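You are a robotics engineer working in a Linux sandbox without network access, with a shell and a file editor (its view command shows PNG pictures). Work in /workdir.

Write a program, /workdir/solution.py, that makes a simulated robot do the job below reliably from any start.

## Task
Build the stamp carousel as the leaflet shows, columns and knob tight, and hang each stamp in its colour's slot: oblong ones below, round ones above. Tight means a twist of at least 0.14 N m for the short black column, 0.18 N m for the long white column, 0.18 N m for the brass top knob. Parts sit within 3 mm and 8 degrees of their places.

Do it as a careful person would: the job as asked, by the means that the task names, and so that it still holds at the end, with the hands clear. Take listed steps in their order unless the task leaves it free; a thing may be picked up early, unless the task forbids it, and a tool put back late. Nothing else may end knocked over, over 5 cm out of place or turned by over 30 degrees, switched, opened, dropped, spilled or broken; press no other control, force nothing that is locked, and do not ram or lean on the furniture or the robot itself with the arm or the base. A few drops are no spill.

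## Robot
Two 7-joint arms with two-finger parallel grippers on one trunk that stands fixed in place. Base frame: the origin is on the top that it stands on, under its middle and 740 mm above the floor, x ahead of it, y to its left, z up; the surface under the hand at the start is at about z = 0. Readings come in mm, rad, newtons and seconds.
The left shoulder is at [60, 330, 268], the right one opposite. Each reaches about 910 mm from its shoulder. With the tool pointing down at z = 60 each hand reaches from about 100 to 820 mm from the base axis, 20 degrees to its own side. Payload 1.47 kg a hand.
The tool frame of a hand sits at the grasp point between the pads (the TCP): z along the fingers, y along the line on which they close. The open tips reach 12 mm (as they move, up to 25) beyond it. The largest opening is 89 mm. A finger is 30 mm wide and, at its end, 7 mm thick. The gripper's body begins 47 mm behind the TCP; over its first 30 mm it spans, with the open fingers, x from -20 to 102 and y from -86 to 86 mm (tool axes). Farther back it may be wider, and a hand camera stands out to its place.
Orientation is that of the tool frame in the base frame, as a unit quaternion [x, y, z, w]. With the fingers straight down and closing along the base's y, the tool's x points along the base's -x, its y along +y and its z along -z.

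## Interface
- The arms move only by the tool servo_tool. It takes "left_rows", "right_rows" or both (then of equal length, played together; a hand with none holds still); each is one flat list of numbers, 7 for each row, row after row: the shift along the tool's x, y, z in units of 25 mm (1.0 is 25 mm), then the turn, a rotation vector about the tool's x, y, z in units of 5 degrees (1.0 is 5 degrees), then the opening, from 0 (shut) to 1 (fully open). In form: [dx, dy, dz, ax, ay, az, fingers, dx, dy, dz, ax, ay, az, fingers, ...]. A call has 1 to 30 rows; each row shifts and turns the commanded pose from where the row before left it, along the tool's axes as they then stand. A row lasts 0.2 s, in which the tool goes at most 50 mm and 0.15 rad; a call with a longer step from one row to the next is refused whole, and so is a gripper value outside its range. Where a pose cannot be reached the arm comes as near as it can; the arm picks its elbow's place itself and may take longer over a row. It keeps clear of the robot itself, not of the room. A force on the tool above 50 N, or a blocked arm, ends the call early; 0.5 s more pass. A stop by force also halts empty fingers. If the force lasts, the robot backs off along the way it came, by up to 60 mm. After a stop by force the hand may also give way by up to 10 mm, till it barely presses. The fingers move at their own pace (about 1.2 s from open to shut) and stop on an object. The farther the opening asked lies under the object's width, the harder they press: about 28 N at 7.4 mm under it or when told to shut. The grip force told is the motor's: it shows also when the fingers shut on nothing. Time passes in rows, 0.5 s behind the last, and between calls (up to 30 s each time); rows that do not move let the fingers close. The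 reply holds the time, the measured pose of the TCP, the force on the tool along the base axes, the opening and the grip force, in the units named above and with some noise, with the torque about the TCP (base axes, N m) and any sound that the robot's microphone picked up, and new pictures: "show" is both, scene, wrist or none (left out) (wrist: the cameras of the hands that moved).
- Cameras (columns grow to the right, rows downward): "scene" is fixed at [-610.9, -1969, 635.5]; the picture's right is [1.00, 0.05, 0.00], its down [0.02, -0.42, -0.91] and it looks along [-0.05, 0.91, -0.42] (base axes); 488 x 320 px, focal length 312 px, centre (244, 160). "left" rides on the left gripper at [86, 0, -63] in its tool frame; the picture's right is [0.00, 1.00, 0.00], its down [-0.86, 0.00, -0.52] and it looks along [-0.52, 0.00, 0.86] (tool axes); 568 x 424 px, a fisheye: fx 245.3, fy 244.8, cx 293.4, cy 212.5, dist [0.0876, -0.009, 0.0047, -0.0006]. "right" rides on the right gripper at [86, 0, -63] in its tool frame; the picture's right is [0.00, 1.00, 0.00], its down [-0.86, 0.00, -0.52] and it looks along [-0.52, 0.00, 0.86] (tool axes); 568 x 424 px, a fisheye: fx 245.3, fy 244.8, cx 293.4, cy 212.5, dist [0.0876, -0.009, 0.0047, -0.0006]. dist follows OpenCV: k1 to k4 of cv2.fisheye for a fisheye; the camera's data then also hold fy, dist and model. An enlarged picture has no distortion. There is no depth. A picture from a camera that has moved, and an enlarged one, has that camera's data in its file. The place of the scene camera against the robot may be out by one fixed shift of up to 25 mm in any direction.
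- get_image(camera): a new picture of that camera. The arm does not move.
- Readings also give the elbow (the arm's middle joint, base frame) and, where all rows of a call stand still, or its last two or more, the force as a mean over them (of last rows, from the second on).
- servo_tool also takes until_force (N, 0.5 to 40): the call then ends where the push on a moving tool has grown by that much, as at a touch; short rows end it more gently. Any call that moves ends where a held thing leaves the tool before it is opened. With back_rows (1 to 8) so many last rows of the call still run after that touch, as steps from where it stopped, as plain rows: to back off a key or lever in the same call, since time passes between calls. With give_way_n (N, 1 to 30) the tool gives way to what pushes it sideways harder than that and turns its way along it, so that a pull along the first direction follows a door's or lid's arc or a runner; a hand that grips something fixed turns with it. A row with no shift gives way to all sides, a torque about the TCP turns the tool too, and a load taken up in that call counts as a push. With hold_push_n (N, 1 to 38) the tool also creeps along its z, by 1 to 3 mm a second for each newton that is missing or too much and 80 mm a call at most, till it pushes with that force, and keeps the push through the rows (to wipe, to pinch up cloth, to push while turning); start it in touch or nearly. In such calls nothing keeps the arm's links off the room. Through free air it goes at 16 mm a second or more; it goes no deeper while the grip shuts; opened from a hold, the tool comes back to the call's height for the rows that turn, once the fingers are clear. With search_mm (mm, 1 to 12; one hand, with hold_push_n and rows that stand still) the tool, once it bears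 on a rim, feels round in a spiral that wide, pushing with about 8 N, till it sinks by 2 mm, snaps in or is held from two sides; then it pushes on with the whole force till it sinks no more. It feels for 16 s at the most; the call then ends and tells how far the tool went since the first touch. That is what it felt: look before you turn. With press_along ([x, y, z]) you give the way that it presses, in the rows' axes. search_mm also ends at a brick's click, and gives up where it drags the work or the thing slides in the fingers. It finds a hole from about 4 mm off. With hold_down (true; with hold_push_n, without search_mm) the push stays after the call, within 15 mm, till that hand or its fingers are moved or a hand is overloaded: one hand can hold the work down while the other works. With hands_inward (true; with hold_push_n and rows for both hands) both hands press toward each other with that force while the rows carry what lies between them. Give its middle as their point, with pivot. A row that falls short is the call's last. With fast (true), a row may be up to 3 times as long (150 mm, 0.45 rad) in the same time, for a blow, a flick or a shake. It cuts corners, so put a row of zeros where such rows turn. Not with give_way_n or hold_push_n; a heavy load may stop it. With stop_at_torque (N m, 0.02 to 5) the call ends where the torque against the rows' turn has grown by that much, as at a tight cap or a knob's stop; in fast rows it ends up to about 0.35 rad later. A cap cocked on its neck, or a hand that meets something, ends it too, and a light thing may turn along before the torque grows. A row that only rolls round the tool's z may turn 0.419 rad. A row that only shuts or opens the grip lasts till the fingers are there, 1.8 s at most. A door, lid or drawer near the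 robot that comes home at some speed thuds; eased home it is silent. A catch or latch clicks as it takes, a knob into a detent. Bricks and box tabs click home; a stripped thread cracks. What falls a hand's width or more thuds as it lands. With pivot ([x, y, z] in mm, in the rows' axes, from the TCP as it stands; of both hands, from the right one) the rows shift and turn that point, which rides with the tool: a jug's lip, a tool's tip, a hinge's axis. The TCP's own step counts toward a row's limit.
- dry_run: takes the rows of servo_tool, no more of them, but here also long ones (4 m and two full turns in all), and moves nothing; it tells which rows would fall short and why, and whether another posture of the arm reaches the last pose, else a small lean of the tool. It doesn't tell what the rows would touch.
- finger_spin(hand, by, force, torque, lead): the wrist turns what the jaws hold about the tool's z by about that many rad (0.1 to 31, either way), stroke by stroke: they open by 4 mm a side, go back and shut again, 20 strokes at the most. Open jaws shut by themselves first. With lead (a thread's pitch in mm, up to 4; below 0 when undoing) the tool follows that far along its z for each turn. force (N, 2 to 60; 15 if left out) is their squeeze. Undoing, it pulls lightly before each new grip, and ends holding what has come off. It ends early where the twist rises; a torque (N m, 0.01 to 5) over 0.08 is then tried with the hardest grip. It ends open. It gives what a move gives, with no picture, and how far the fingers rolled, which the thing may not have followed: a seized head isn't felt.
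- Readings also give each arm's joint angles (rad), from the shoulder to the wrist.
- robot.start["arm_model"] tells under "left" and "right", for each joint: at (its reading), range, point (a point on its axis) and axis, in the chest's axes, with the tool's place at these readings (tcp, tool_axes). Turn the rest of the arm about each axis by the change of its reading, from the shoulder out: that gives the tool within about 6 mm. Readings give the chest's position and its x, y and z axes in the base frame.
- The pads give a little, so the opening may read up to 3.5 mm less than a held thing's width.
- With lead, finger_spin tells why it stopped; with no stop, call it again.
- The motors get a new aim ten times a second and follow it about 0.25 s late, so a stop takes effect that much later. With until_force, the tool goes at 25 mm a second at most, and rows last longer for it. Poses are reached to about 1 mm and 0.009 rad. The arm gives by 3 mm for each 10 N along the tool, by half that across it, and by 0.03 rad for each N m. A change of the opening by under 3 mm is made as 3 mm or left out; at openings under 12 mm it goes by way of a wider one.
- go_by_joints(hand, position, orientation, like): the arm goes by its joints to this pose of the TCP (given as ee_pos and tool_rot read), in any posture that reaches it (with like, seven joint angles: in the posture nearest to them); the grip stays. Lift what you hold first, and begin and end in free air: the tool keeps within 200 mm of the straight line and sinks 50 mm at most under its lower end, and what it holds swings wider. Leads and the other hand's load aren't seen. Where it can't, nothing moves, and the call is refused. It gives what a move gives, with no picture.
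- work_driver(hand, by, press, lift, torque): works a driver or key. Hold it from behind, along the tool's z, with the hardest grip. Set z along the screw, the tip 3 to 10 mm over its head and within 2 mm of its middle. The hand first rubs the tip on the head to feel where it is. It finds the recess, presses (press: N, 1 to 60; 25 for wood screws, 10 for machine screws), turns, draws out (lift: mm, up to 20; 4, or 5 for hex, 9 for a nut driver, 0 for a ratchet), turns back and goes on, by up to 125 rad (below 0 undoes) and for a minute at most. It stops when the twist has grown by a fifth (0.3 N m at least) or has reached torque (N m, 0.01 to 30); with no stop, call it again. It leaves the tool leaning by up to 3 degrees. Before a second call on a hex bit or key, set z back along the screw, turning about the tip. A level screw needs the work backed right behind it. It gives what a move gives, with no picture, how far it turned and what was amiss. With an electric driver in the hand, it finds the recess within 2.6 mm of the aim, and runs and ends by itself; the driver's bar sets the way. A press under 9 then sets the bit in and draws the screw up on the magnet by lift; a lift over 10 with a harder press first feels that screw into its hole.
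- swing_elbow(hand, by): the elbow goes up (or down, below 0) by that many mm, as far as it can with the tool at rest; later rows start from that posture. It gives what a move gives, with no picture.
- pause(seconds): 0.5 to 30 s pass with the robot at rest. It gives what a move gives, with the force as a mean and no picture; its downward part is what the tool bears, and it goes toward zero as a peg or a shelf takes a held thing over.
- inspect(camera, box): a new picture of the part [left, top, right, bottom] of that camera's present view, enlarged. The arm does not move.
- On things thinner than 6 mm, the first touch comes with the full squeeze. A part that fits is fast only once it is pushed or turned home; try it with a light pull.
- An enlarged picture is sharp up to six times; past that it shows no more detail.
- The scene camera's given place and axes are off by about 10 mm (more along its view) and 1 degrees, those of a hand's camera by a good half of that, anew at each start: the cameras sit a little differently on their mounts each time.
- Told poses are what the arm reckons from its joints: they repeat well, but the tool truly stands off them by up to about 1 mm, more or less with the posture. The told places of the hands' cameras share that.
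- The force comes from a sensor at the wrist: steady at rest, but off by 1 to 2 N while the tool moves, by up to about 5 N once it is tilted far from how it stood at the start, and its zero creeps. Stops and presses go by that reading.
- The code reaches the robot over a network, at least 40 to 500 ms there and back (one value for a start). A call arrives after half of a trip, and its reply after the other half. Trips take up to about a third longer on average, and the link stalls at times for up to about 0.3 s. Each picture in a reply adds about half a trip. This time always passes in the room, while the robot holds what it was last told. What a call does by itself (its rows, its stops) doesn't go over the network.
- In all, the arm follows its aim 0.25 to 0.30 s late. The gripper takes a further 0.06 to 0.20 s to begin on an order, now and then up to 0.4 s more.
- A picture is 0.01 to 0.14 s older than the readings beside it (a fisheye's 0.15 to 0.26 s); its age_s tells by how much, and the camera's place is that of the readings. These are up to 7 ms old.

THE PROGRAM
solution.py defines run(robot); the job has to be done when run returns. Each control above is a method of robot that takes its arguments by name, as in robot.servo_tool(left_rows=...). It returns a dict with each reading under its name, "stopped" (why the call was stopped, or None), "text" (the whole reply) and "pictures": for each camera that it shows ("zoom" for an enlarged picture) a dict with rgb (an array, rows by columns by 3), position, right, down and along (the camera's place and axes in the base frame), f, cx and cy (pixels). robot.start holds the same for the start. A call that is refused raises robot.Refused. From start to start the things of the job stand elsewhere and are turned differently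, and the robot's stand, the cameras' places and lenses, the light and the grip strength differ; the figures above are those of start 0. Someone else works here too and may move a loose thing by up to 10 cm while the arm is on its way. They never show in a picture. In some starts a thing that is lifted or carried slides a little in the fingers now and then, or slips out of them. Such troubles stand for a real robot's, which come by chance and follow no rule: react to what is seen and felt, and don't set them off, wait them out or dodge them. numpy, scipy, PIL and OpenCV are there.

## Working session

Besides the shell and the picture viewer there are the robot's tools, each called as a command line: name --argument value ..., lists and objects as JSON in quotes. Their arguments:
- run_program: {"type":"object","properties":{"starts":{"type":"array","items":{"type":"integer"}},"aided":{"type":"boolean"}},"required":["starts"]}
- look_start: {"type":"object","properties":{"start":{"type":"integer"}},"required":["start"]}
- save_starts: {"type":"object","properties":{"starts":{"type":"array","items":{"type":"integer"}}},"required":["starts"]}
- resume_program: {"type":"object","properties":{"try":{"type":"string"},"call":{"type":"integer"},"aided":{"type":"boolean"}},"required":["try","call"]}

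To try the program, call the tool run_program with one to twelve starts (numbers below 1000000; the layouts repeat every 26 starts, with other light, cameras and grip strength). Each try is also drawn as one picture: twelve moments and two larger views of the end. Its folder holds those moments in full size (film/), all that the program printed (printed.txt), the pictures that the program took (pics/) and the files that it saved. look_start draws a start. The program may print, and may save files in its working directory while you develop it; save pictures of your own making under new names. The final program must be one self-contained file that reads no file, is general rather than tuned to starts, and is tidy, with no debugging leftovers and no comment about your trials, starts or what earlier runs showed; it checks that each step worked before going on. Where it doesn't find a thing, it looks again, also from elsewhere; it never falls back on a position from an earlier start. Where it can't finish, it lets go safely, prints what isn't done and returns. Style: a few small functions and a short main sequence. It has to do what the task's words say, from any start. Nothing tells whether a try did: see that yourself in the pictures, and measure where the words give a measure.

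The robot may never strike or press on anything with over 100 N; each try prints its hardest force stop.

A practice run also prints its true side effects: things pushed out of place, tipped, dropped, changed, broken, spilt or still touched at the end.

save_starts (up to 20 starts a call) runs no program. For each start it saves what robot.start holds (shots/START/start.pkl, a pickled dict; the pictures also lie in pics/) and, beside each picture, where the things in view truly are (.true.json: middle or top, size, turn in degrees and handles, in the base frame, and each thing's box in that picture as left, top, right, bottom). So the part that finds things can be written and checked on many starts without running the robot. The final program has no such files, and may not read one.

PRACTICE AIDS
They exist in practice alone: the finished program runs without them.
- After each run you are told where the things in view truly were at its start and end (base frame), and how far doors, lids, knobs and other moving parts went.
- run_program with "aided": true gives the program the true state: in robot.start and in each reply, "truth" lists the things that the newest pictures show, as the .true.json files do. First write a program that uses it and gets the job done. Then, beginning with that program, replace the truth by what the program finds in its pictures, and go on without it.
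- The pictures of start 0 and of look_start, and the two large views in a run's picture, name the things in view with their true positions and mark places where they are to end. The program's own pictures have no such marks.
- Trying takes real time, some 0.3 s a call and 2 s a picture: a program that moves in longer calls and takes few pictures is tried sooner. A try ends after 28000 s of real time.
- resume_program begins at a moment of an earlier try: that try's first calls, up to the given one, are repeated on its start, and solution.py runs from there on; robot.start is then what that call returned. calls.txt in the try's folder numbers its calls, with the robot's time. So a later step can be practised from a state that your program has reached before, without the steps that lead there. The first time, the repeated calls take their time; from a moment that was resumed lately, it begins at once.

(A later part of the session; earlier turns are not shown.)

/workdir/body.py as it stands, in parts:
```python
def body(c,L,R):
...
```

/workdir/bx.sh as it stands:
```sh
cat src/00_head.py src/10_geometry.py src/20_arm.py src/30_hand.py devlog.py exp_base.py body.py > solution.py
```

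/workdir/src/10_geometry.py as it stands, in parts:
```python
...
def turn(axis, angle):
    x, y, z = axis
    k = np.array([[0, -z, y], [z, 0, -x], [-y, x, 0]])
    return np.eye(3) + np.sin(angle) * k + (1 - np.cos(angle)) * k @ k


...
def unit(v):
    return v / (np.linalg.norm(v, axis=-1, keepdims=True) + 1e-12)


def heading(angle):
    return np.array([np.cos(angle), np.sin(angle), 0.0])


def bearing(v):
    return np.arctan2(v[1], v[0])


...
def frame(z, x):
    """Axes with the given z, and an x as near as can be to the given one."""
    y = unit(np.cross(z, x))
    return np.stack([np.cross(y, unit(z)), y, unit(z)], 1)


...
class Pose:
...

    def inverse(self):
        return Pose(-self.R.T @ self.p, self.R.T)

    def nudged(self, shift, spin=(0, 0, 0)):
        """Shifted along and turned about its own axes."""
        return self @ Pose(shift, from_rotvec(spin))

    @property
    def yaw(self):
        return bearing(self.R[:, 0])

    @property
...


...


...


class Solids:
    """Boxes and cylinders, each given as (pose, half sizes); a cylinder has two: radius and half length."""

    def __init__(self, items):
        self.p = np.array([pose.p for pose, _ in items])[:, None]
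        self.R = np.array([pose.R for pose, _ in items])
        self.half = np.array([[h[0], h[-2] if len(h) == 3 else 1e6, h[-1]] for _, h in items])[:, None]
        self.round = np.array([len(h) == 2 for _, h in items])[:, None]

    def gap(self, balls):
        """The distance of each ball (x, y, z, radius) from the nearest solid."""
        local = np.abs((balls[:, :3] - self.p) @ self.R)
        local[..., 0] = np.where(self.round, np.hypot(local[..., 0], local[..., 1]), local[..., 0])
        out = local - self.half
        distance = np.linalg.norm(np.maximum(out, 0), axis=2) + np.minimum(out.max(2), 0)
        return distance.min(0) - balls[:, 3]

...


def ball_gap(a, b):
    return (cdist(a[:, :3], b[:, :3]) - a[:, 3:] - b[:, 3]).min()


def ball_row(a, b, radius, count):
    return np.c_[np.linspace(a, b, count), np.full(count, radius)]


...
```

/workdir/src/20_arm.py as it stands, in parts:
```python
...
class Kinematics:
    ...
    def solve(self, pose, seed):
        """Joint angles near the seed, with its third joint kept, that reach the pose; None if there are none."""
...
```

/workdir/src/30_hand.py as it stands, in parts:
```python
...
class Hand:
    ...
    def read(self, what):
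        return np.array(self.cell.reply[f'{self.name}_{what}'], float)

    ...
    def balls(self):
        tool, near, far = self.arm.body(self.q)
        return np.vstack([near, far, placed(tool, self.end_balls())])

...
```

View /workdir/v/a.png

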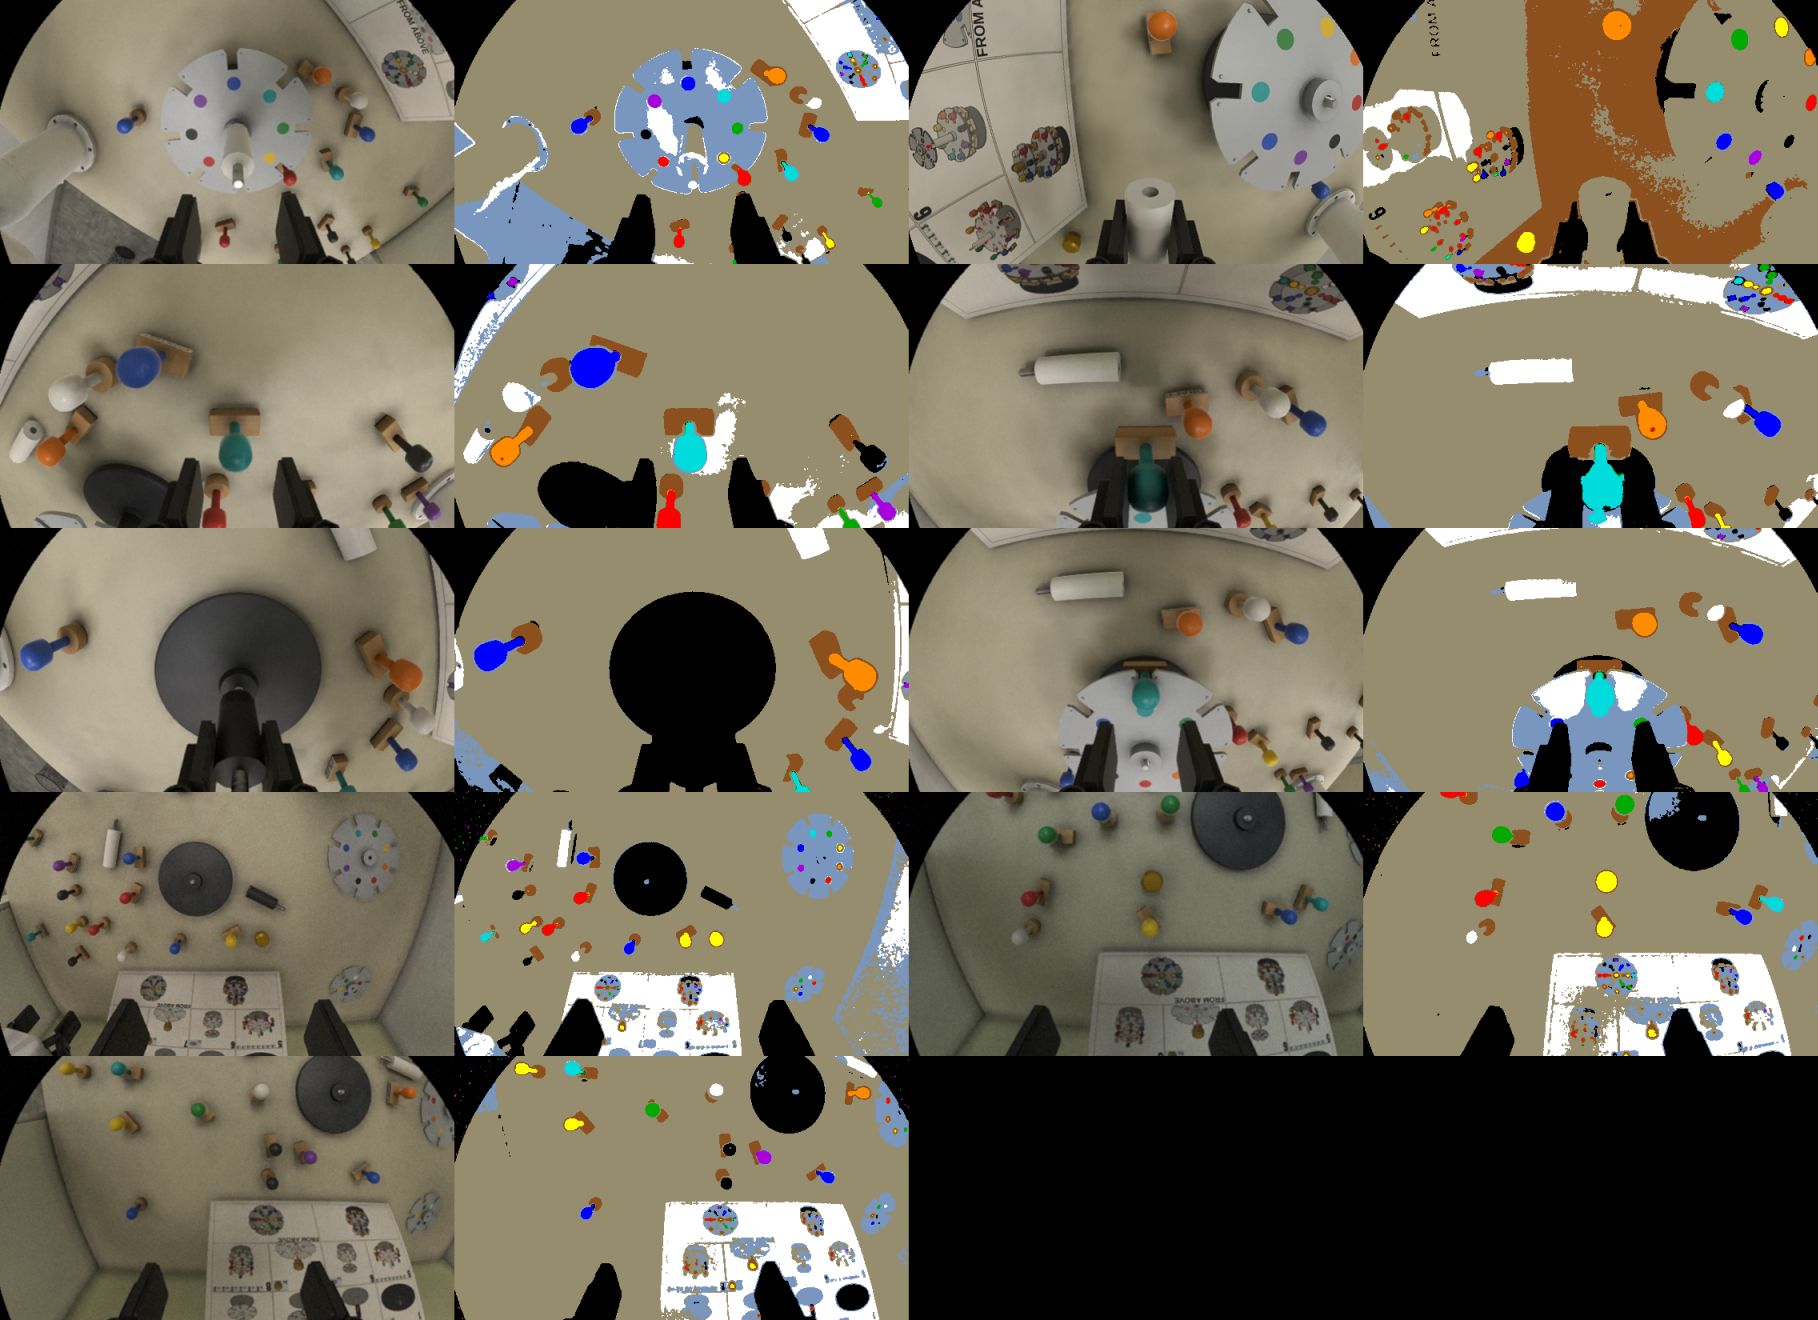

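```bash
cd /workdir && python3 - <<'E'
p='src/10_geometry.py'; s=open(p).read()
a=s.index('class Solids:'); b=s.index('def ball_gap')
s=s[:a]+'''class Solids:
    """Boxes and cylinders, each given as (pose, half sizes); a cylinder has two: radius and half length."""

    def __init__(self, items):
        self.p = np.array([pose.p for pose, _ in items])[:, None]
        self.R = np.array([pose.R for pose, _ in items])
        self.half = np.array([[h[0], h[-2] if len(h) == 3 else 1e6, h[-1]] for _, h in items])[:, None]
        self.round = np.array([len(h) == 2 for _, h in items])[:, None]

    def gap(self, balls):
        """The distance of each ball (x, y, z, radius) from the nearest solid."""
        local = np.abs((balls[:, :3] - self.p) @ self.R)
        local[..., 0] = np.where(self.round, np.hypot(local[..., 0], local[..., 1]), local[..., 0])
        out = local - self.half
        distance = np.linalg.norm(np.maximum(out, 0), axis=2) + np.minimum(out.max(2), 0)
        return distance.min(0) - balls[:, 3]

    def hide(self, points, eye):
        """For each solid and point, whether the solid stands between the point and the eye."""
        start, way = (eye - self.p) @ self.R, (points - eye) @ self.R + 1e-9
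        middle, spread = -start / way, self.half / np.abs(way)
        first, last = (middle - spread).max(2), (middle + spread).min(2)
        square = (way[..., :2] ** 2).sum(2)
        middle = -(start[..., :2] * way[..., :2]).sum(2) / square
        spread = middle ** 2 + (self.half[..., 0] ** 2 - (start[..., :2] ** 2).sum(2)) / square
        spread = np.where(self.round, np.sqrt(np.maximum(spread, 0)), np.inf)
        return np.minimum(np.minimum(last, middle + spread), 0.997) > np.maximum(np.maximum(first, middle - spread), 0)


'''+s[b:]
s=s.replace('''    @property
    def yaw(self):
        return bearing(self.R[:, 0])
''','''    @property
    def yaw(self):
        return bearing(self.R[:, 0])

    @property
    def axis(self):
        return self.R[:, 2]


def upright(position, yaw=0.0):
    return Pose(position, turn(Z, yaw))


def apart(a, b):
    """The distance between two points as seen from above."""
    return np.hypot(*(a - b)[:2])
''')
open(p,'w').write(s)
E
cat > src/15_things.py <<'E'
# ---------------------------------------------------------------- the things of the job

LOWER_COLOURS = 'red', 'orange', 'yellow', 'green', 'teal', 'blue', 'purple', 'black'
UPPER_COLOURS = 'red', 'white', 'green', 'yellow', 'blue', 'black'
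LYING = frame(X, Z)


class Part:
    """A convex piece of a thing, in the thing's frame."""

    def __init__(self, colour, corners, is_round=True):
        self.colour, self.corners = colour, corners
        low, high = corners.min(0), corners.max(0)
        self.middle, half = (low + high) / 2, (high - low) / 2
        self.half = half[::2] if is_round else half
        spread = corners[np.linspace(0, len(corners) - 1, 19).astype(int)] - self.middle
        self.probes = self.middle + np.vstack([0.75 * spread, 0.35 * spread[::4]])


def turned(colour, *profile, at=0):
    """A part of round section, from its (radius, height) pairs."""
    count = 48 if profile[0][0] > 40 else 24
    ring = np.array([heading(2 * np.pi * k / count) for k in range(count)])
    return Part(colour, at + np.vstack([radius * ring + height * Z for radius, height in profile]))


class Kind:
    """A thing's shape, standing on its origin with z up, and how it is gripped."""

    def __init__(self, parts, main, tips, width, marks=(), sides=(), lying=(), turns=1):
        self.parts, self.marks, self.main = parts, list(marks), parts[main]
        self.tips, self.width = tips, width  # from above: the fingertips' height and what they close on
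        self.sides = sides  # the heights at which it can be taken from the side
        self.rests, self.turns = [Pose(), *lying], turns
        self.height = max(part.corners[:, 2].max() for part in parts)
        self.radius = max(np.hypot(*part.corners[:, :2].T).max() for part in parts)
        self.balls = np.vstack([covering(part) for part in parts])


def covering(part):
    """Balls that fill out a part, for keeping it clear of things while it is carried."""
    half = part.half
    if len(half) == 3:
        return np.array([[x, y, part.middle[2], half[2]] for x in (-4, 4) for y in np.linspace(-14, 14, 4)])
    if half[0] > 40:
        return np.array([[*(r * heading(a) + part.middle), 4] for r in (half[0] - 4, 0.6 * half[0])
                         for a in np.linspace(0, 2 * np.pi, 32, endpoint=False)])
    radius = min(half)
    if half[0] > 1.2 * radius:
        return np.array([[*((half[0] - radius) * heading(a) + part.middle), radius] for a in np.arange(6) * np.pi / 3])
    end = (half[1] - radius) * Z
    return ball_row(part.middle - end, part.middle + end, radius, int(end[2] / radius * 1.5) + 2)


def column_kind(colour, length):
    parts = [turned(colour, (13.1, 0), (13.1, length)), turned('steel', (4, length), (4, length + 24))]
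    return Kind(parts, 0, length - 24, 26, sides=[at for at in (14, 21, 6, 0, 30, 37) if at < length - 40],
                lying=[Pose(13 * Z, LYING)])


def disc_kind(radius, colours):
    slots = {colour: 2 * np.pi * k / len(colours) for k, colour in enumerate(colours)}
    dots = [turned(colour, (7.2, 4.2), (7.2, 4.3), at=(radius - 36.6) * heading(a)) for colour, a in slots.items()]
    kind = Kind([turned('grey', (radius, 0), (radius, 4)), turned('grey', (15.5, 4), (15.5, 16))], 0, 5.5, 31,
                marks=dots, turns=48)
    kind.slots, kind.hook = slots, radius - 17  # where a stamp hangs
    return kind


def stamp_kind(colour, oblong):
    """The label of an oblong stamp faces its x."""
    if oblong:
        block = Part('wood', np.array([(x, y, z) for x in (-11, 11) for y in (-21, 21) for z in (0, 15.)]), False)
        lying = [Pose(11 * Z, LYING), Pose(21 * Z, turn(Y, 0.2) @ frame(X, Y))]
    else:
        block, lying = turned('wood', (13.5, 0), (13.5, 15)), [Pose(13.5 * Z, turn(Y, 0.05) @ LYING)]
    head = turned(colour, (5, 40), (8.5, 42), (10.3, 45), (11, 50), (11, 56), (10, 60), (7.5, 63.3), (3.5, 65))
    return Kind([block, turned(colour, (4.3, 15), (4.3, 40)), head], 2, 44, 22, sides=(10, 4, 16), lying=lying,
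                turns=24 if oblong else 1)


BASE = Kind([turned('black', (75, 0), (75, 5)), turned('black', (16, 12), (16, 24)),
             turned('steel', (4, 24), (4, 33))], 0, 0, 0)
KNOB = Kind([turned('yellow', (12, 0), (12, 10)), turned('yellow', (16, 10), (16, 24), (12, 30))], 1, 11, 32,
            sides=(-6,), lying=[Pose(16 * Z, LYING)])


class Thing:
    def __init__(self, name, kind):
        self.name, self.kind = name, kind
        self.pose = None  # unknown while it is lost or held
        self.last_seen = None
        self.label = 0.0  # how sure it is that an oblong stamp's label is where its pose says

    def solids(self, pose=None):
        return [((pose or self.pose) @ Pose(part.middle), part.half) for part in self.kind.parts]

    @property
    def stands(self):
        return self.pose.axis[2] > 0.9


E
cat > src/25_vision.py <<'E'
# ---------------------------------------------------------------- seeing

HUES = {  # logs of red over green and of blue over both, against the table's colour; pale and full shades
    'table': [(0, 0), (-0.04, 0.15), (0.02, -0.1)], 'wood': [(0.13, -0.22), (0.22, -0.42)],
    'red': [(0.5, -0.25), (0.95, -0.55)], 'orange': [(0.46, -0.72), (0.58, -1.2)],
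    'yellow': [(0.12, -0.75), (0.18, -1.25)], 'green': [(-0.4, -0.06), (-0.75, -0.15)],
    'teal': [(-0.5, 0.35), (-1.05, 0.67)], 'blue': [(-0.17, 0.6), (-0.42, 1.0)],
    'purple': [(0.22, 0.35), (0.43, 0.62)]}
BITS = {name: 1 << k for k, name in enumerate([*HUES, 'black', 'grey', 'white', 'steel'])}


def hues(rgb):
    red, green, blue = np.moveaxis(np.log(rgb + 0.06), -1, 0)
    return red - green, blue - (red + green) / 2, np.maximum(np.maximum(red, green), blue) - 0.06


def name_colours(rgb):
    """For each pixel, the bits of the colours that it may have; the picture is given in units of the table's colour."""
    warm, cool, light = hues(cv2.GaussianBlur(rgb, (0, 0), 0.7))
    codes = np.array([BITS[name] for name, shades in HUES.items() for _ in shades], np.uint16)
    bits = codes[np.argmin([(warm - a) ** 2 + (cool - b) ** 2 for shades in HUES.values() for a, b in shades], 0)]
    cool = cool - 0.08 * light
    bare = ((np.abs(warm) < 0.05) & (np.abs(cool) < 0.035) & (light > -0.8)).astype(np.float32)
    light = light - cv2.blur(light * bare, (91, 91)) / (cv2.blur(bare, (91, 91)) + 0.05)
    plain = bits == BITS['table']
    bits[plain] = 0
    for name, rule in dict(table=(cool < 0.05) & (light > -0.9), black=(light - 1.5 * cool < -0.66) & (light < -0.35),
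                           grey=(cool > 0.075) & (light > -0.7), steel=light > -1,
                           white=(light + 7 * cool > 0.36) & (light > -0.35)).items():
        bits[plain & rule] |= BITS[name]
    return bits


class View:
    """A picture of a hand's camera."""

    def __init__(self, hand, picture):
        self.hand, self.picture, self.tool = hand, picture, hand.pose
        self.rgb, self.robot = picture['rgb'], hand.screens()
        pixels = np.mgrid[4:self.rgb.shape[1]:8, 4:self.rgb.shape[0]:8].reshape(2, -1).T
        pixels = pixels[self.shows_table(pixels, hand.cell.items())]
        if len(pixels) > 60:
            samples = self.rgb[pixels[:, 1], pixels[:, 0]].astype(float)
            samples = samples[samples.max(1) > 0.6 * np.percentile(samples.max(1), 80)]
            warm, cool, _ = hues(samples / 120)
            typical = np.argsort(cool)[len(cool) // 6:len(cool) // 3]
            alike = np.hypot(warm - np.median(warm[typical]), cool - np.median(cool[typical]))
            hand.table_colour = np.median(samples[alike <= max(0.05, alike.min())], 0).astype(np.float32)
        self.table_colour = hand.table_colour
        self.bits = name_colours(self.rgb / self.table_colour)

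    def camera(self):
        """The camera's place, axes and focal lengths, with the corrections found for its mount and lens."""
        picture, lens = self.picture, self.hand.lens
        axes = np.array([picture['right'], picture['down'], picture['along']], float)
        return (picture['position'] + lens[:3] @ axes, cv2.Rodrigues(lens[3:6])[0] @ axes,
                np.array([picture['f'], picture['fy']]) * (1 + lens[6]))

    @property
    def eye(self):
        return self.camera()[0]

    def bend(self, angle):
        return 1 + sum(k * angle ** (2 * n + 2) for n, k in enumerate(self.picture['dist']))

    def project(self, points):
        eye, axes, focal = self.camera()
        local = (points - eye) @ axes.T
        off = np.hypot(local[..., :1], local[..., 1:2]) + 1e-9
        angle = np.minimum(np.arctan2(off, local[..., 2:]), 1.7)
        return local[..., :2] * (angle * self.bend(angle) / off) * focal + [self.picture['cx'], self.picture['cy']]

    def on_plane(self, pixels, height):
        eye, axes, focal = self.camera()
        flat = (pixels - [self.picture['cx'], self.picture['cy']]) / focal
        angle = off = np.hypot(flat[:, :1], flat[:, 1:]) + 1e-9
        for _ in range(8):
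            angle = off / self.bend(angle)
        rays = np.c_[flat / off * np.sin(angle), np.cos(angle)] @ axes
        return eye + rays * (height - eye[2]) / np.minimum(rays[:, 2:], -1e-3)

    def framed(self, pixels):
        """Whether pixels lie within the lens's circle and above the gripper's body."""
        height, width = self.bits.shape if hasattr(self, 'bits') else self.rgb.shape[:2]
        u, v = pixels[..., 0], pixels[..., 1]
        return ((u > 3) & (u < width - 4) & (v > 3) & (v < 0.87 * height)
                & (np.hypot(u - self.picture['cx'], v - self.picture['cy']) < 0.48 * width))

    def shows(self, points, items):
        return self.framed(self.project(points)) & ~Solids(self.robot + items).hide(points, self.eye).any(0)

    def shows_table(self, pixels, items):
        points = self.on_plane(pixels, 0.5)
        clear = self.hand.cell.on_table(points)
        clear[clear] = self.shows(points[clear], items)
        return clear

    def has(self, pixels, colour):
        u, v = np.moveaxis(np.rint(pixels).astype(int), -1, 0)
        return self.bits[v.clip(0, self.bits.shape[0] - 1), u.clip(0, self.bits.shape[1] - 1)] & BITS[colour] > 0

    def outline(self, corners):
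        """Points on the outline of a convex body, their pixels and the outward normals there."""
        middle, eye = corners.mean(0), self.eye
        local = (corners - eye) @ frame(middle - eye, self.camera()[1][1] + 0.01)
        flat = local[:, :2] / np.maximum(local[:, 2:], 1)
        hull = cv2.convexHull(np.float32(1000 * flat), returnPoints=False)[:, 0]
        hull = np.r_[hull, hull[0]]
        run = np.r_[0, np.cumsum(np.linalg.norm(np.diff(self.project(corners[hull]), axis=0), axis=1))]
        count = int(np.clip(run[-1] / 4, 12, 90))
        at = (np.arange(count) + np.array([[0.5], [0.4], [0.6]])) / count * run[-1]
        points = np.stack([np.interp(at, run, corners[hull, k]) for k in range(3)], 2)
        pixels, before, after = self.project(points)
        normals = unit((after - before)[:, ::-1] * [1, -1])
        normals *= np.sign(((pixels - self.project(middle)) * normals).sum(1, keepdims=True))
        return points[0], pixels, normals

    def edges(self, pixels, normals, colour, reach):
        """How far along each normal the edge of that colour lies, and how well it looks the part."""
        steps = np.arange(-2 * reach - 4, 2 * reach + 5) / 2
        lines = np.float32(pixels[:, None] + steps[:, None] * normals[:, None])
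        shades = cv2.remap(self.rgb, lines[..., 0], lines[..., 1], cv2.INTER_CUBIC).astype(float)
        slope = np.linalg.norm(shades[:, 4:] - shades[:, :-4], axis=2)
        match = self.has(lines, colour)
        inside, outside = match[:, :-8] | match[:, 1:-7], ~match[:, 8:]
        before, here, after = slope[:, 1:-3], slope[:, 2:-2], slope[:, 3:-1]
        contrast = here / (shades[:, 4:-4].sum(2) / 3 + 25) * (here >= before) * (here >= after)
        merit = np.sqrt(contrast) * (0.35 + inside) * (0.7 + outside) * np.exp(-0.7 * (steps[4:-4] / reach) ** 2)
        best = np.arange(len(pixels)), merit.argmax(1)
        shift = (before - after)[best] / ((before - 2 * here + after)[best] - 1e-6)
        return (steps[4:-4][best[1]] + shift.clip(-2, 2) / 4,
                (contrast[best] > 0.06) * (0.4 + 0.6 * inside[best]) * (0.6 + 0.4 * outside[best]))


class Trace:
    """The edges that a view shows near the outline of a thing in a supposed pose."""

    def __init__(self, view, thing, pose, items, reach):
        kind, own, found = thing.kind, thing.solids(pose), []
        solids = Solids(own + view.robot + items)
        self.view, self.scale = view, view.picture['f'] / np.linalg.norm(pose @ kind.main.middle - view.eye)
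        for index, part in enumerate(kind.parts + kind.marks):
            points, pixels, normals = view.outline(pose @ part.corners)
            hidden = solids.hide(points + (0.5 * pose.axis if part in kind.marks else 0), view.eye)
            hidden[index] &= part in kind.marks
            seen = view.framed(pixels) & ~hidden.any(0)
            off, merit = view.edges(pixels, normals, part.colour, int(np.clip(reach * self.scale, 2, 14)))
            found.append(np.c_[pose.inverse() @ points, normals, pixels + off[:, None] * normals, merit,
                               np.full(len(off), index)][seen])
        found = np.vstack(found)
        self.points, self.normals, self.pixels = found[:, :3], found[:, 3:5], found[:, 5:7]
        self.merit, self.part = found[:, 7], found[:, 8]

    def misses(self, pose):
        return ((self.view.project(pose @ self.points) - self.pixels) * self.normals).sum(1)

    def agreement(self, pose):
        return self.merit * np.exp(-(self.misses(pose) / (1.1 + 0.7 * self.scale)) ** 2)


def fit(views, thing, pose, items, freedom, axes=np.eye(3), reaches=(5, 3, 1.5)):
    """Moves a thing's pose, by about the given freedom along and round the axes, till its outline meets the edges.
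    Returns the pose and the share of the outline that is borne out."""
    pivot, state = Pose(pose @ thing.kind.main.middle, axes), np.zeros(6)
    local = pivot.inverse() @ pose

    def moved(x):
        return pivot.nudged((x * freedom)[:3], (x * freedom)[3:]) @ local

    for reach in reaches:
        traces = [Trace(view, thing, moved(state), items, reach) for view in views]
        weight = np.concatenate([trace.merit for trace in traces])
        if weight.sum() < 6:
            return pose, 0.0
        for _ in range(4):
            trials = [np.concatenate([trace.misses(trial) for trace in traces])
                      for trial in map(moved, state + 1e-3 * np.eye(7, 6, -1))]
            slopes = (np.array(trials[1:]) - trials[0]) / 1e-3
            pull = slopes * weight / (1 + (trials[0] / (0.3 * reach + 0.3)) ** 2)
            state = state - np.linalg.solve(pull @ slopes.T + np.eye(6), pull @ trials[0] + state)
    pose = moved(state)
    agreement = np.concatenate([trace.agreement(pose) for trace in traces])
    part = np.concatenate([trace.part for trace in traces]).clip(0, len(thing.kind.parts))
    shares = [agreement[part == k].mean() for k in {0, thing.kind.parts.index(thing.kind.main), len(thing.kind.parts)}
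              if (part == k).sum() > 4]
    return pose, (agreement.mean() + min(shares, default=0)) / 2 * min(1, len(part) / 25)


def likeness(view, kind, origins, axes):
    """For many poses at once, how much of a thing's inside has the right colour."""
    score, weight = 0, 0
    for part in kind.parts + kind.marks:
        probes = part.probes[::1 if part in kind.parts else 8]
        pixels = view.project(origins[..., None, :] + probes @ np.swapaxes(axes, -1, -2))
        match = np.maximum(view.has(pixels, part.colour), 0.4 * view.has(pixels, kind.main.colour))
        share = 0.3 if min(part.half) < 4.5 and part is not kind.main else 1
        score, weight = score + share * np.where(view.framed(pixels), match, 0.5).mean(-1), weight + share
    return score / weight


def guesses(view, thing, rest, items):
    """The likeliest poses for a thing resting that way on the table, each with its score."""
    kind, middle = thing.kind, rest @ thing.kind.main.middle
    pixels = np.argwhere(view.bits[::2, ::2] & BITS[kind.main.colour])[:, ::-1] * 2
    step = np.clip(kind.main.half[0] / 8, 3.5, 7)
    spots, first = np.unique(np.rint(view.on_plane(pixels, middle[2])[:, :2] / step) @ [1, 1j], return_index=True)
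    spots = np.c_[spots.real * step, spots.imag * step, np.full(len(spots), middle[2])]
    spots = spots[view.shows_table(pixels[first], items) & (np.linalg.norm(spots - view.eye, axis=1) < 750)]
    if len(spots) == 0:
        return []
    ring = np.array([heading(a) for a in np.arange(8) * np.pi / 4]) * 0.65 * kind.main.half[0]
    pixels = view.project(spots[:, None] + ring)
    fill = np.where(view.framed(pixels), view.has(pixels, kind.main.colour), 0.6).mean(1)
    spots = spots[np.argsort(-fill)[:min(250, (fill > 0.55).sum())]]
    count = kind.turns if rest.axis[2] > 0.9 else 24
    axes = np.array([turn(Z, 2 * np.pi * k / count) @ rest.R for k in range(count)])
    origins = spots[:, None] - axes @ kind.main.middle
    scores, best = likeness(view, kind, origins, axes), []
    while len(best) < 3 and scores.max(initial=0) > 0.55:
        spot, way = np.unravel_index(scores.argmax(), scores.shape)
        best.append((scores[spot, way], Pose(origins[spot, way], axes[way])))
        scores[np.linalg.norm(spots - spots[spot], axis=1) < 1.5 * kind.main.half[0] + 8] = 0
    return best


E
```

```text
(no output)
```

```bash
cd /workdir && ls -la . src && cat src/00_head.py src/10_geometry.py src/15_things.py
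```

```text
.:
total 132
drwxr-xr-x  8 agent agent  4096 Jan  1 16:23 .
drwxr-xr-x 22 root  root   4096 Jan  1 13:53 ..
-rw-r--r--  1 agent agent  1212 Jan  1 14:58 ba.py
-rw-r--r--  1 agent agent  1157 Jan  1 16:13 body.py
-rw-r--r--  1 agent agent   111 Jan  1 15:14 bx.sh
-rw-r--r--  1 agent agent  1191 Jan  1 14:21 cam.py
-rw-r--r--  1 agent agent  2476 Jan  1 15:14 devlog.py
-rw-r--r--  1 agent agent  1355 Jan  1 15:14 exp_base.py
-rw-r--r--  1 agent agent  1850 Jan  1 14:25 kin.py
-rw-r--r--  1 agent agent  3105 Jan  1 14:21 lib0.py
-rw-r--r--  1 agent agent  6379 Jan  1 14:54 lib1.py
-rw-r--r--  1 agent agent   706 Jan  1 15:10 m2.py
-rw-r--r--  1 agent agent  1584 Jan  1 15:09 meas.py
-rw-r--r--  1 agent agent   678 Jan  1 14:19 montage.py
drwxr-xr-x  2 agent agent  4096 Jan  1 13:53 pics
-rw-r--r--  1 agent agent  2144 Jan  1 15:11 room0.py
drwxr-xr-x 18 agent agent  4096 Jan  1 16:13 runs
drwxr-xr-x 68 agent agent  4096 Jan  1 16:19 shots
-rw-r--r--  1 agent agent   734 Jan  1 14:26 show.py
-rw-r--r--  1 agent agent 19452 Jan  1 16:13 solution.py
drwxr-xr-x  2 agent agent  4096 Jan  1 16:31 src
drwxr-xr-x  3 agent agent  4096 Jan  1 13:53 start0
-rw-r--r--  1 agent agent  1613 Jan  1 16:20 t1.py
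-rw-r--r--  1 agent agent  2533 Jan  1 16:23 t2.py
-rw-r--r--  1 agent agent   666 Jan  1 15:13 t_kin.py
-rw-r--r--  1 agent agent  1428 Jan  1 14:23 topview.py
drwxr-xr-x  2 agent agent  4096 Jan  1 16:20 v
-rw-r--r--  1 agent agent  2257 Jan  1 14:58 vis0.py

src:
total 56
drwxr-xr-x 2 agent agent  4096 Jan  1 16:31 .
drwxr-xr-x 8 agent agent  4096 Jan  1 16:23 ..
-rw-r--r-- 1 agent agent   253 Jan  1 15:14 00_head.py
-rw-r--r-- 1 agent agent  4045 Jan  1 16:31 10_geometry.py
-rw-r--r-- 1 agent agent  4848 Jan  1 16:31 15_things.py
-rw-r--r-- 1 agent agent  4566 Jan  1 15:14 20_arm.py
-rw-r--r-- 1 agent agent 12679 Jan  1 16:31 25_vision.py
-rw-r--r-- 1 agent agent  6599 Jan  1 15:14 30_hand.py
from functools import lru_cache
from itertools import permutations

import cv2
import numpy as np
from scipy import ndimage
from scipy.optimize import least_squares
from scipy.spatial.distance import cdist
from scipy.spatial.transform import Rotation


# ---------------------------------------------------------------- geometry

X, Y, Z = np.eye(3)


class Trouble(Exception):
    """A step did not work out and has to be planned anew."""


def turn(axis, angle):
    x, y, z = axis
    k = np.array([[0, -z, y], [z, 0, -x], [-y, x, 0]])
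    return np.eye(3) + np.sin(angle) * k + (1 - np.cos(angle)) * k @ k


def rotvec(matrix):
    return Rotation.from_matrix(matrix).as_rotvec()


def from_rotvec(vector):
    return Rotation.from_rotvec(vector).as_matrix()


def unit(v):
    return v / (np.linalg.norm(v, axis=-1, keepdims=True) + 1e-12)


def heading(angle):
    return np.array([np.cos(angle), np.sin(angle), 0.0])


def bearing(v):
    return np.arctan2(v[1], v[0])


def wrap(angle, period=2 * np.pi):
    return (angle + period / 2) % period - period / 2


def frame(z, x):
    """Axes with the given z, and an x as near as can be to the given one."""
    y = unit(np.cross(z, x))
    return np.stack([np.cross(y, unit(z)), y, unit(z)], 1)


def down(yaw):
    """Tool axes with the fingers straight down and the camera toward yaw."""
    return frame(-Z, heading(yaw))


class Pose:
    def __init__(self, p=(0, 0, 0), R=np.eye(3)):
        self.p, self.R = np.array(p, float), R

    def __matmul__(self, other):
        if isinstance(other, Pose):
            return Pose(self.p + self.R @ other.p, self.R @ other.R)
        return np.asarray(other) @ self.R.T + self.p

    def __add__(self, shift):
        return Pose(self.p + shift, self.R)

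    def __sub__(self, shift):
        return Pose(self.p - shift, self.R)

    def inverse(self):
        return Pose(-self.R.T @ self.p, self.R.T)

    def nudged(self, shift, spin=(0, 0, 0)):
        """Shifted along and turned about its own axes."""
        return self @ Pose(shift, from_rotvec(spin))

    @property
    def yaw(self):
        return bearing(self.R[:, 0])

    @property
    def axis(self):
        return self.R[:, 2]


def upright(position, yaw=0.0):
    return Pose(position, turn(Z, yaw))


def apart(a, b):
    """The distance between two points as seen from above."""
    return np.hypot(*(a - b)[:2])


class Solids:
    """Boxes and cylinders, each given as (pose, half sizes); a cylinder has two: radius and half length."""

    def __init__(self, items):
        self.p = np.array([pose.p for pose, _ in items])[:, None]
        self.R = np.array([pose.R for pose, _ in items])
        self.half = np.array([[h[0], h[-2] if len(h) == 3 else 1e6, h[-1]] for _, h in items])[:, None]
        self.round = np.array([len(h) == 2 for _, h in items])[:, None]

    def gap(self, balls):
        """The distance of each ball (x, y, z, radius) from the nearest solid."""
        local = np.abs((balls[:, :3] - self.p) @ self.R)
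        local[..., 0] = np.where(self.round, np.hypot(local[..., 0], local[..., 1]), local[..., 0])
        out = local - self.half
        distance = np.linalg.norm(np.maximum(out, 0), axis=2) + np.minimum(out.max(2), 0)
        return distance.min(0) - balls[:, 3]

    def hide(self, points, eye):
        """For each solid and point, whether the solid stands between the point and the eye."""
        start, way = (eye - self.p) @ self.R, (points - eye) @ self.R + 1e-9
        middle, spread = -start / way, self.half / np.abs(way)
        first, last = (middle - spread).max(2), (middle + spread).min(2)
        square = (way[..., :2] ** 2).sum(2)
        middle = -(start[..., :2] * way[..., :2]).sum(2) / square
        spread = middle ** 2 + (self.half[..., 0] ** 2 - (start[..., :2] ** 2).sum(2)) / square
        spread = np.where(self.round, np.sqrt(np.maximum(spread, 0)), np.inf)
        return np.minimum(np.minimum(last, middle + spread), 0.997) > np.maximum(np.maximum(first, middle - spread), 0)


def ball_gap(a, b):
    return (cdist(a[:, :3], b[:, :3]) - a[:, 3:] - b[:, 3]).min()


def ball_row(a, b, radius, count):
    return np.c_[np.linspace(a, b, count), np.full(count, radius)]


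def placed(pose, balls):
    return np.c_[pose @ balls[:, :3], balls[:, 3]]


# ---------------------------------------------------------------- the things of the job

LOWER_COLOURS = 'red', 'orange', 'yellow', 'green', 'teal', 'blue', 'purple', 'black'
UPPER_COLOURS = 'red', 'white', 'green', 'yellow', 'blue', 'black'
LYING = frame(X, Z)


class Part:
    """A convex piece of a thing, in the thing's frame."""

    def __init__(self, colour, corners, is_round=True):
        self.colour, self.corners = colour, corners
        low, high = corners.min(0), corners.max(0)
        self.middle, half = (low + high) / 2, (high - low) / 2
        self.half = half[::2] if is_round else half
        spread = corners[np.linspace(0, len(corners) - 1, 19).astype(int)] - self.middle
        self.probes = self.middle + np.vstack([0.75 * spread, 0.35 * spread[::4]])


def turned(colour, *profile, at=0):
    """A part of round section, from its (radius, height) pairs."""
    count = 48 if profile[0][0] > 40 else 24
    ring = np.array([heading(2 * np.pi * k / count) for k in range(count)])
    return Part(colour, at + np.vstack([radius * ring + height * Z for radius, height in profile]))


class Kind:
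    """A thing's shape, standing on its origin with z up, and how it is gripped."""

    def __init__(self, parts, main, tips, width, marks=(), sides=(), lying=(), turns=1):
        self.parts, self.marks, self.main = parts, list(marks), parts[main]
        self.tips, self.width = tips, width  # from above: the fingertips' height and what they close on
        self.sides = sides  # the heights at which it can be taken from the side
        self.rests, self.turns = [Pose(), *lying], turns
        self.height = max(part.corners[:, 2].max() for part in parts)
        self.radius = max(np.hypot(*part.corners[:, :2].T).max() for part in parts)
        self.balls = np.vstack([covering(part) for part in parts])


def covering(part):
    """Balls that fill out a part, for keeping it clear of things while it is carried."""
    half = part.half
    if len(half) == 3:
        return np.array([[x, y, part.middle[2], half[2]] for x in (-4, 4) for y in np.linspace(-14, 14, 4)])
    if half[0] > 40:
        return np.array([[*(r * heading(a) + part.middle), 4] for r in (half[0] - 4, 0.6 * half[0])
                         for a in np.linspace(0, 2 * np.pi, 32, endpoint=False)])
    radius = min(half)
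    if half[0] > 1.2 * radius:
        return np.array([[*((half[0] - radius) * heading(a) + part.middle), radius] for a in np.arange(6) * np.pi / 3])
    end = (half[1] - radius) * Z
    return ball_row(part.middle - end, part.middle + end, radius, int(end[2] / radius * 1.5) + 2)


def column_kind(colour, length):
    parts = [turned(colour, (13.1, 0), (13.1, length)), turned('steel', (4, length), (4, length + 24))]
    return Kind(parts, 0, length - 24, 26, sides=[at for at in (14, 21, 6, 0, 30, 37) if at < length - 40],
                lying=[Pose(13 * Z, LYING)])


def disc_kind(radius, colours):
    slots = {colour: 2 * np.pi * k / len(colours) for k, colour in enumerate(colours)}
    dots = [turned(colour, (7.2, 4.2), (7.2, 4.3), at=(radius - 36.6) * heading(a)) for colour, a in slots.items()]
    kind = Kind([turned('grey', (radius, 0), (radius, 4)), turned('grey', (15.5, 4), (15.5, 16))], 0, 5.5, 31,
                marks=dots, turns=48)
    kind.slots, kind.hook = slots, radius - 17  # where a stamp hangs
    return kind


def stamp_kind(colour, oblong):
    """The label of an oblong stamp faces its x."""
    if oblong:
        block = Part('wood', np.array([(x, y, z) for x in (-11, 11) for y in (-21, 21) for z in (0, 15.)]), False)
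        lying = [Pose(11 * Z, LYING), Pose(21 * Z, turn(Y, 0.2) @ frame(X, Y))]
    else:
        block, lying = turned('wood', (13.5, 0), (13.5, 15)), [Pose(13.5 * Z, turn(Y, 0.05) @ LYING)]
    head = turned(colour, (5, 40), (8.5, 42), (10.3, 45), (11, 50), (11, 56), (10, 60), (7.5, 63.3), (3.5, 65))
    return Kind([block, turned(colour, (4.3, 15), (4.3, 40)), head], 2, 44, 22, sides=(10, 4, 16), lying=lying,
                turns=24 if oblong else 1)


BASE = Kind([turned('black', (75, 0), (75, 5)), turned('black', (16, 12), (16, 24)),
             turned('steel', (4, 24), (4, 33))], 0, 0, 0)
KNOB = Kind([turned('yellow', (12, 0), (12, 10)), turned('yellow', (16, 10), (16, 24), (12, 30))], 1, 11, 32,
            sides=(-6,), lying=[Pose(16 * Z, LYING)])


class Thing:
    def __init__(self, name, kind):
        self.name, self.kind = name, kind
        self.pose = None  # unknown while it is lost or held
        self.last_seen = None
        self.label = 0.0  # how sure it is that an oblong stamp's label is where its pose says

    def solids(self, pose=None):
        return [((pose or self.pose) @ Pose(part.middle), part.half) for part in self.kind.parts]

    @property
    def stands(self):
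        return self.pose.axis[2] > 0.9
```

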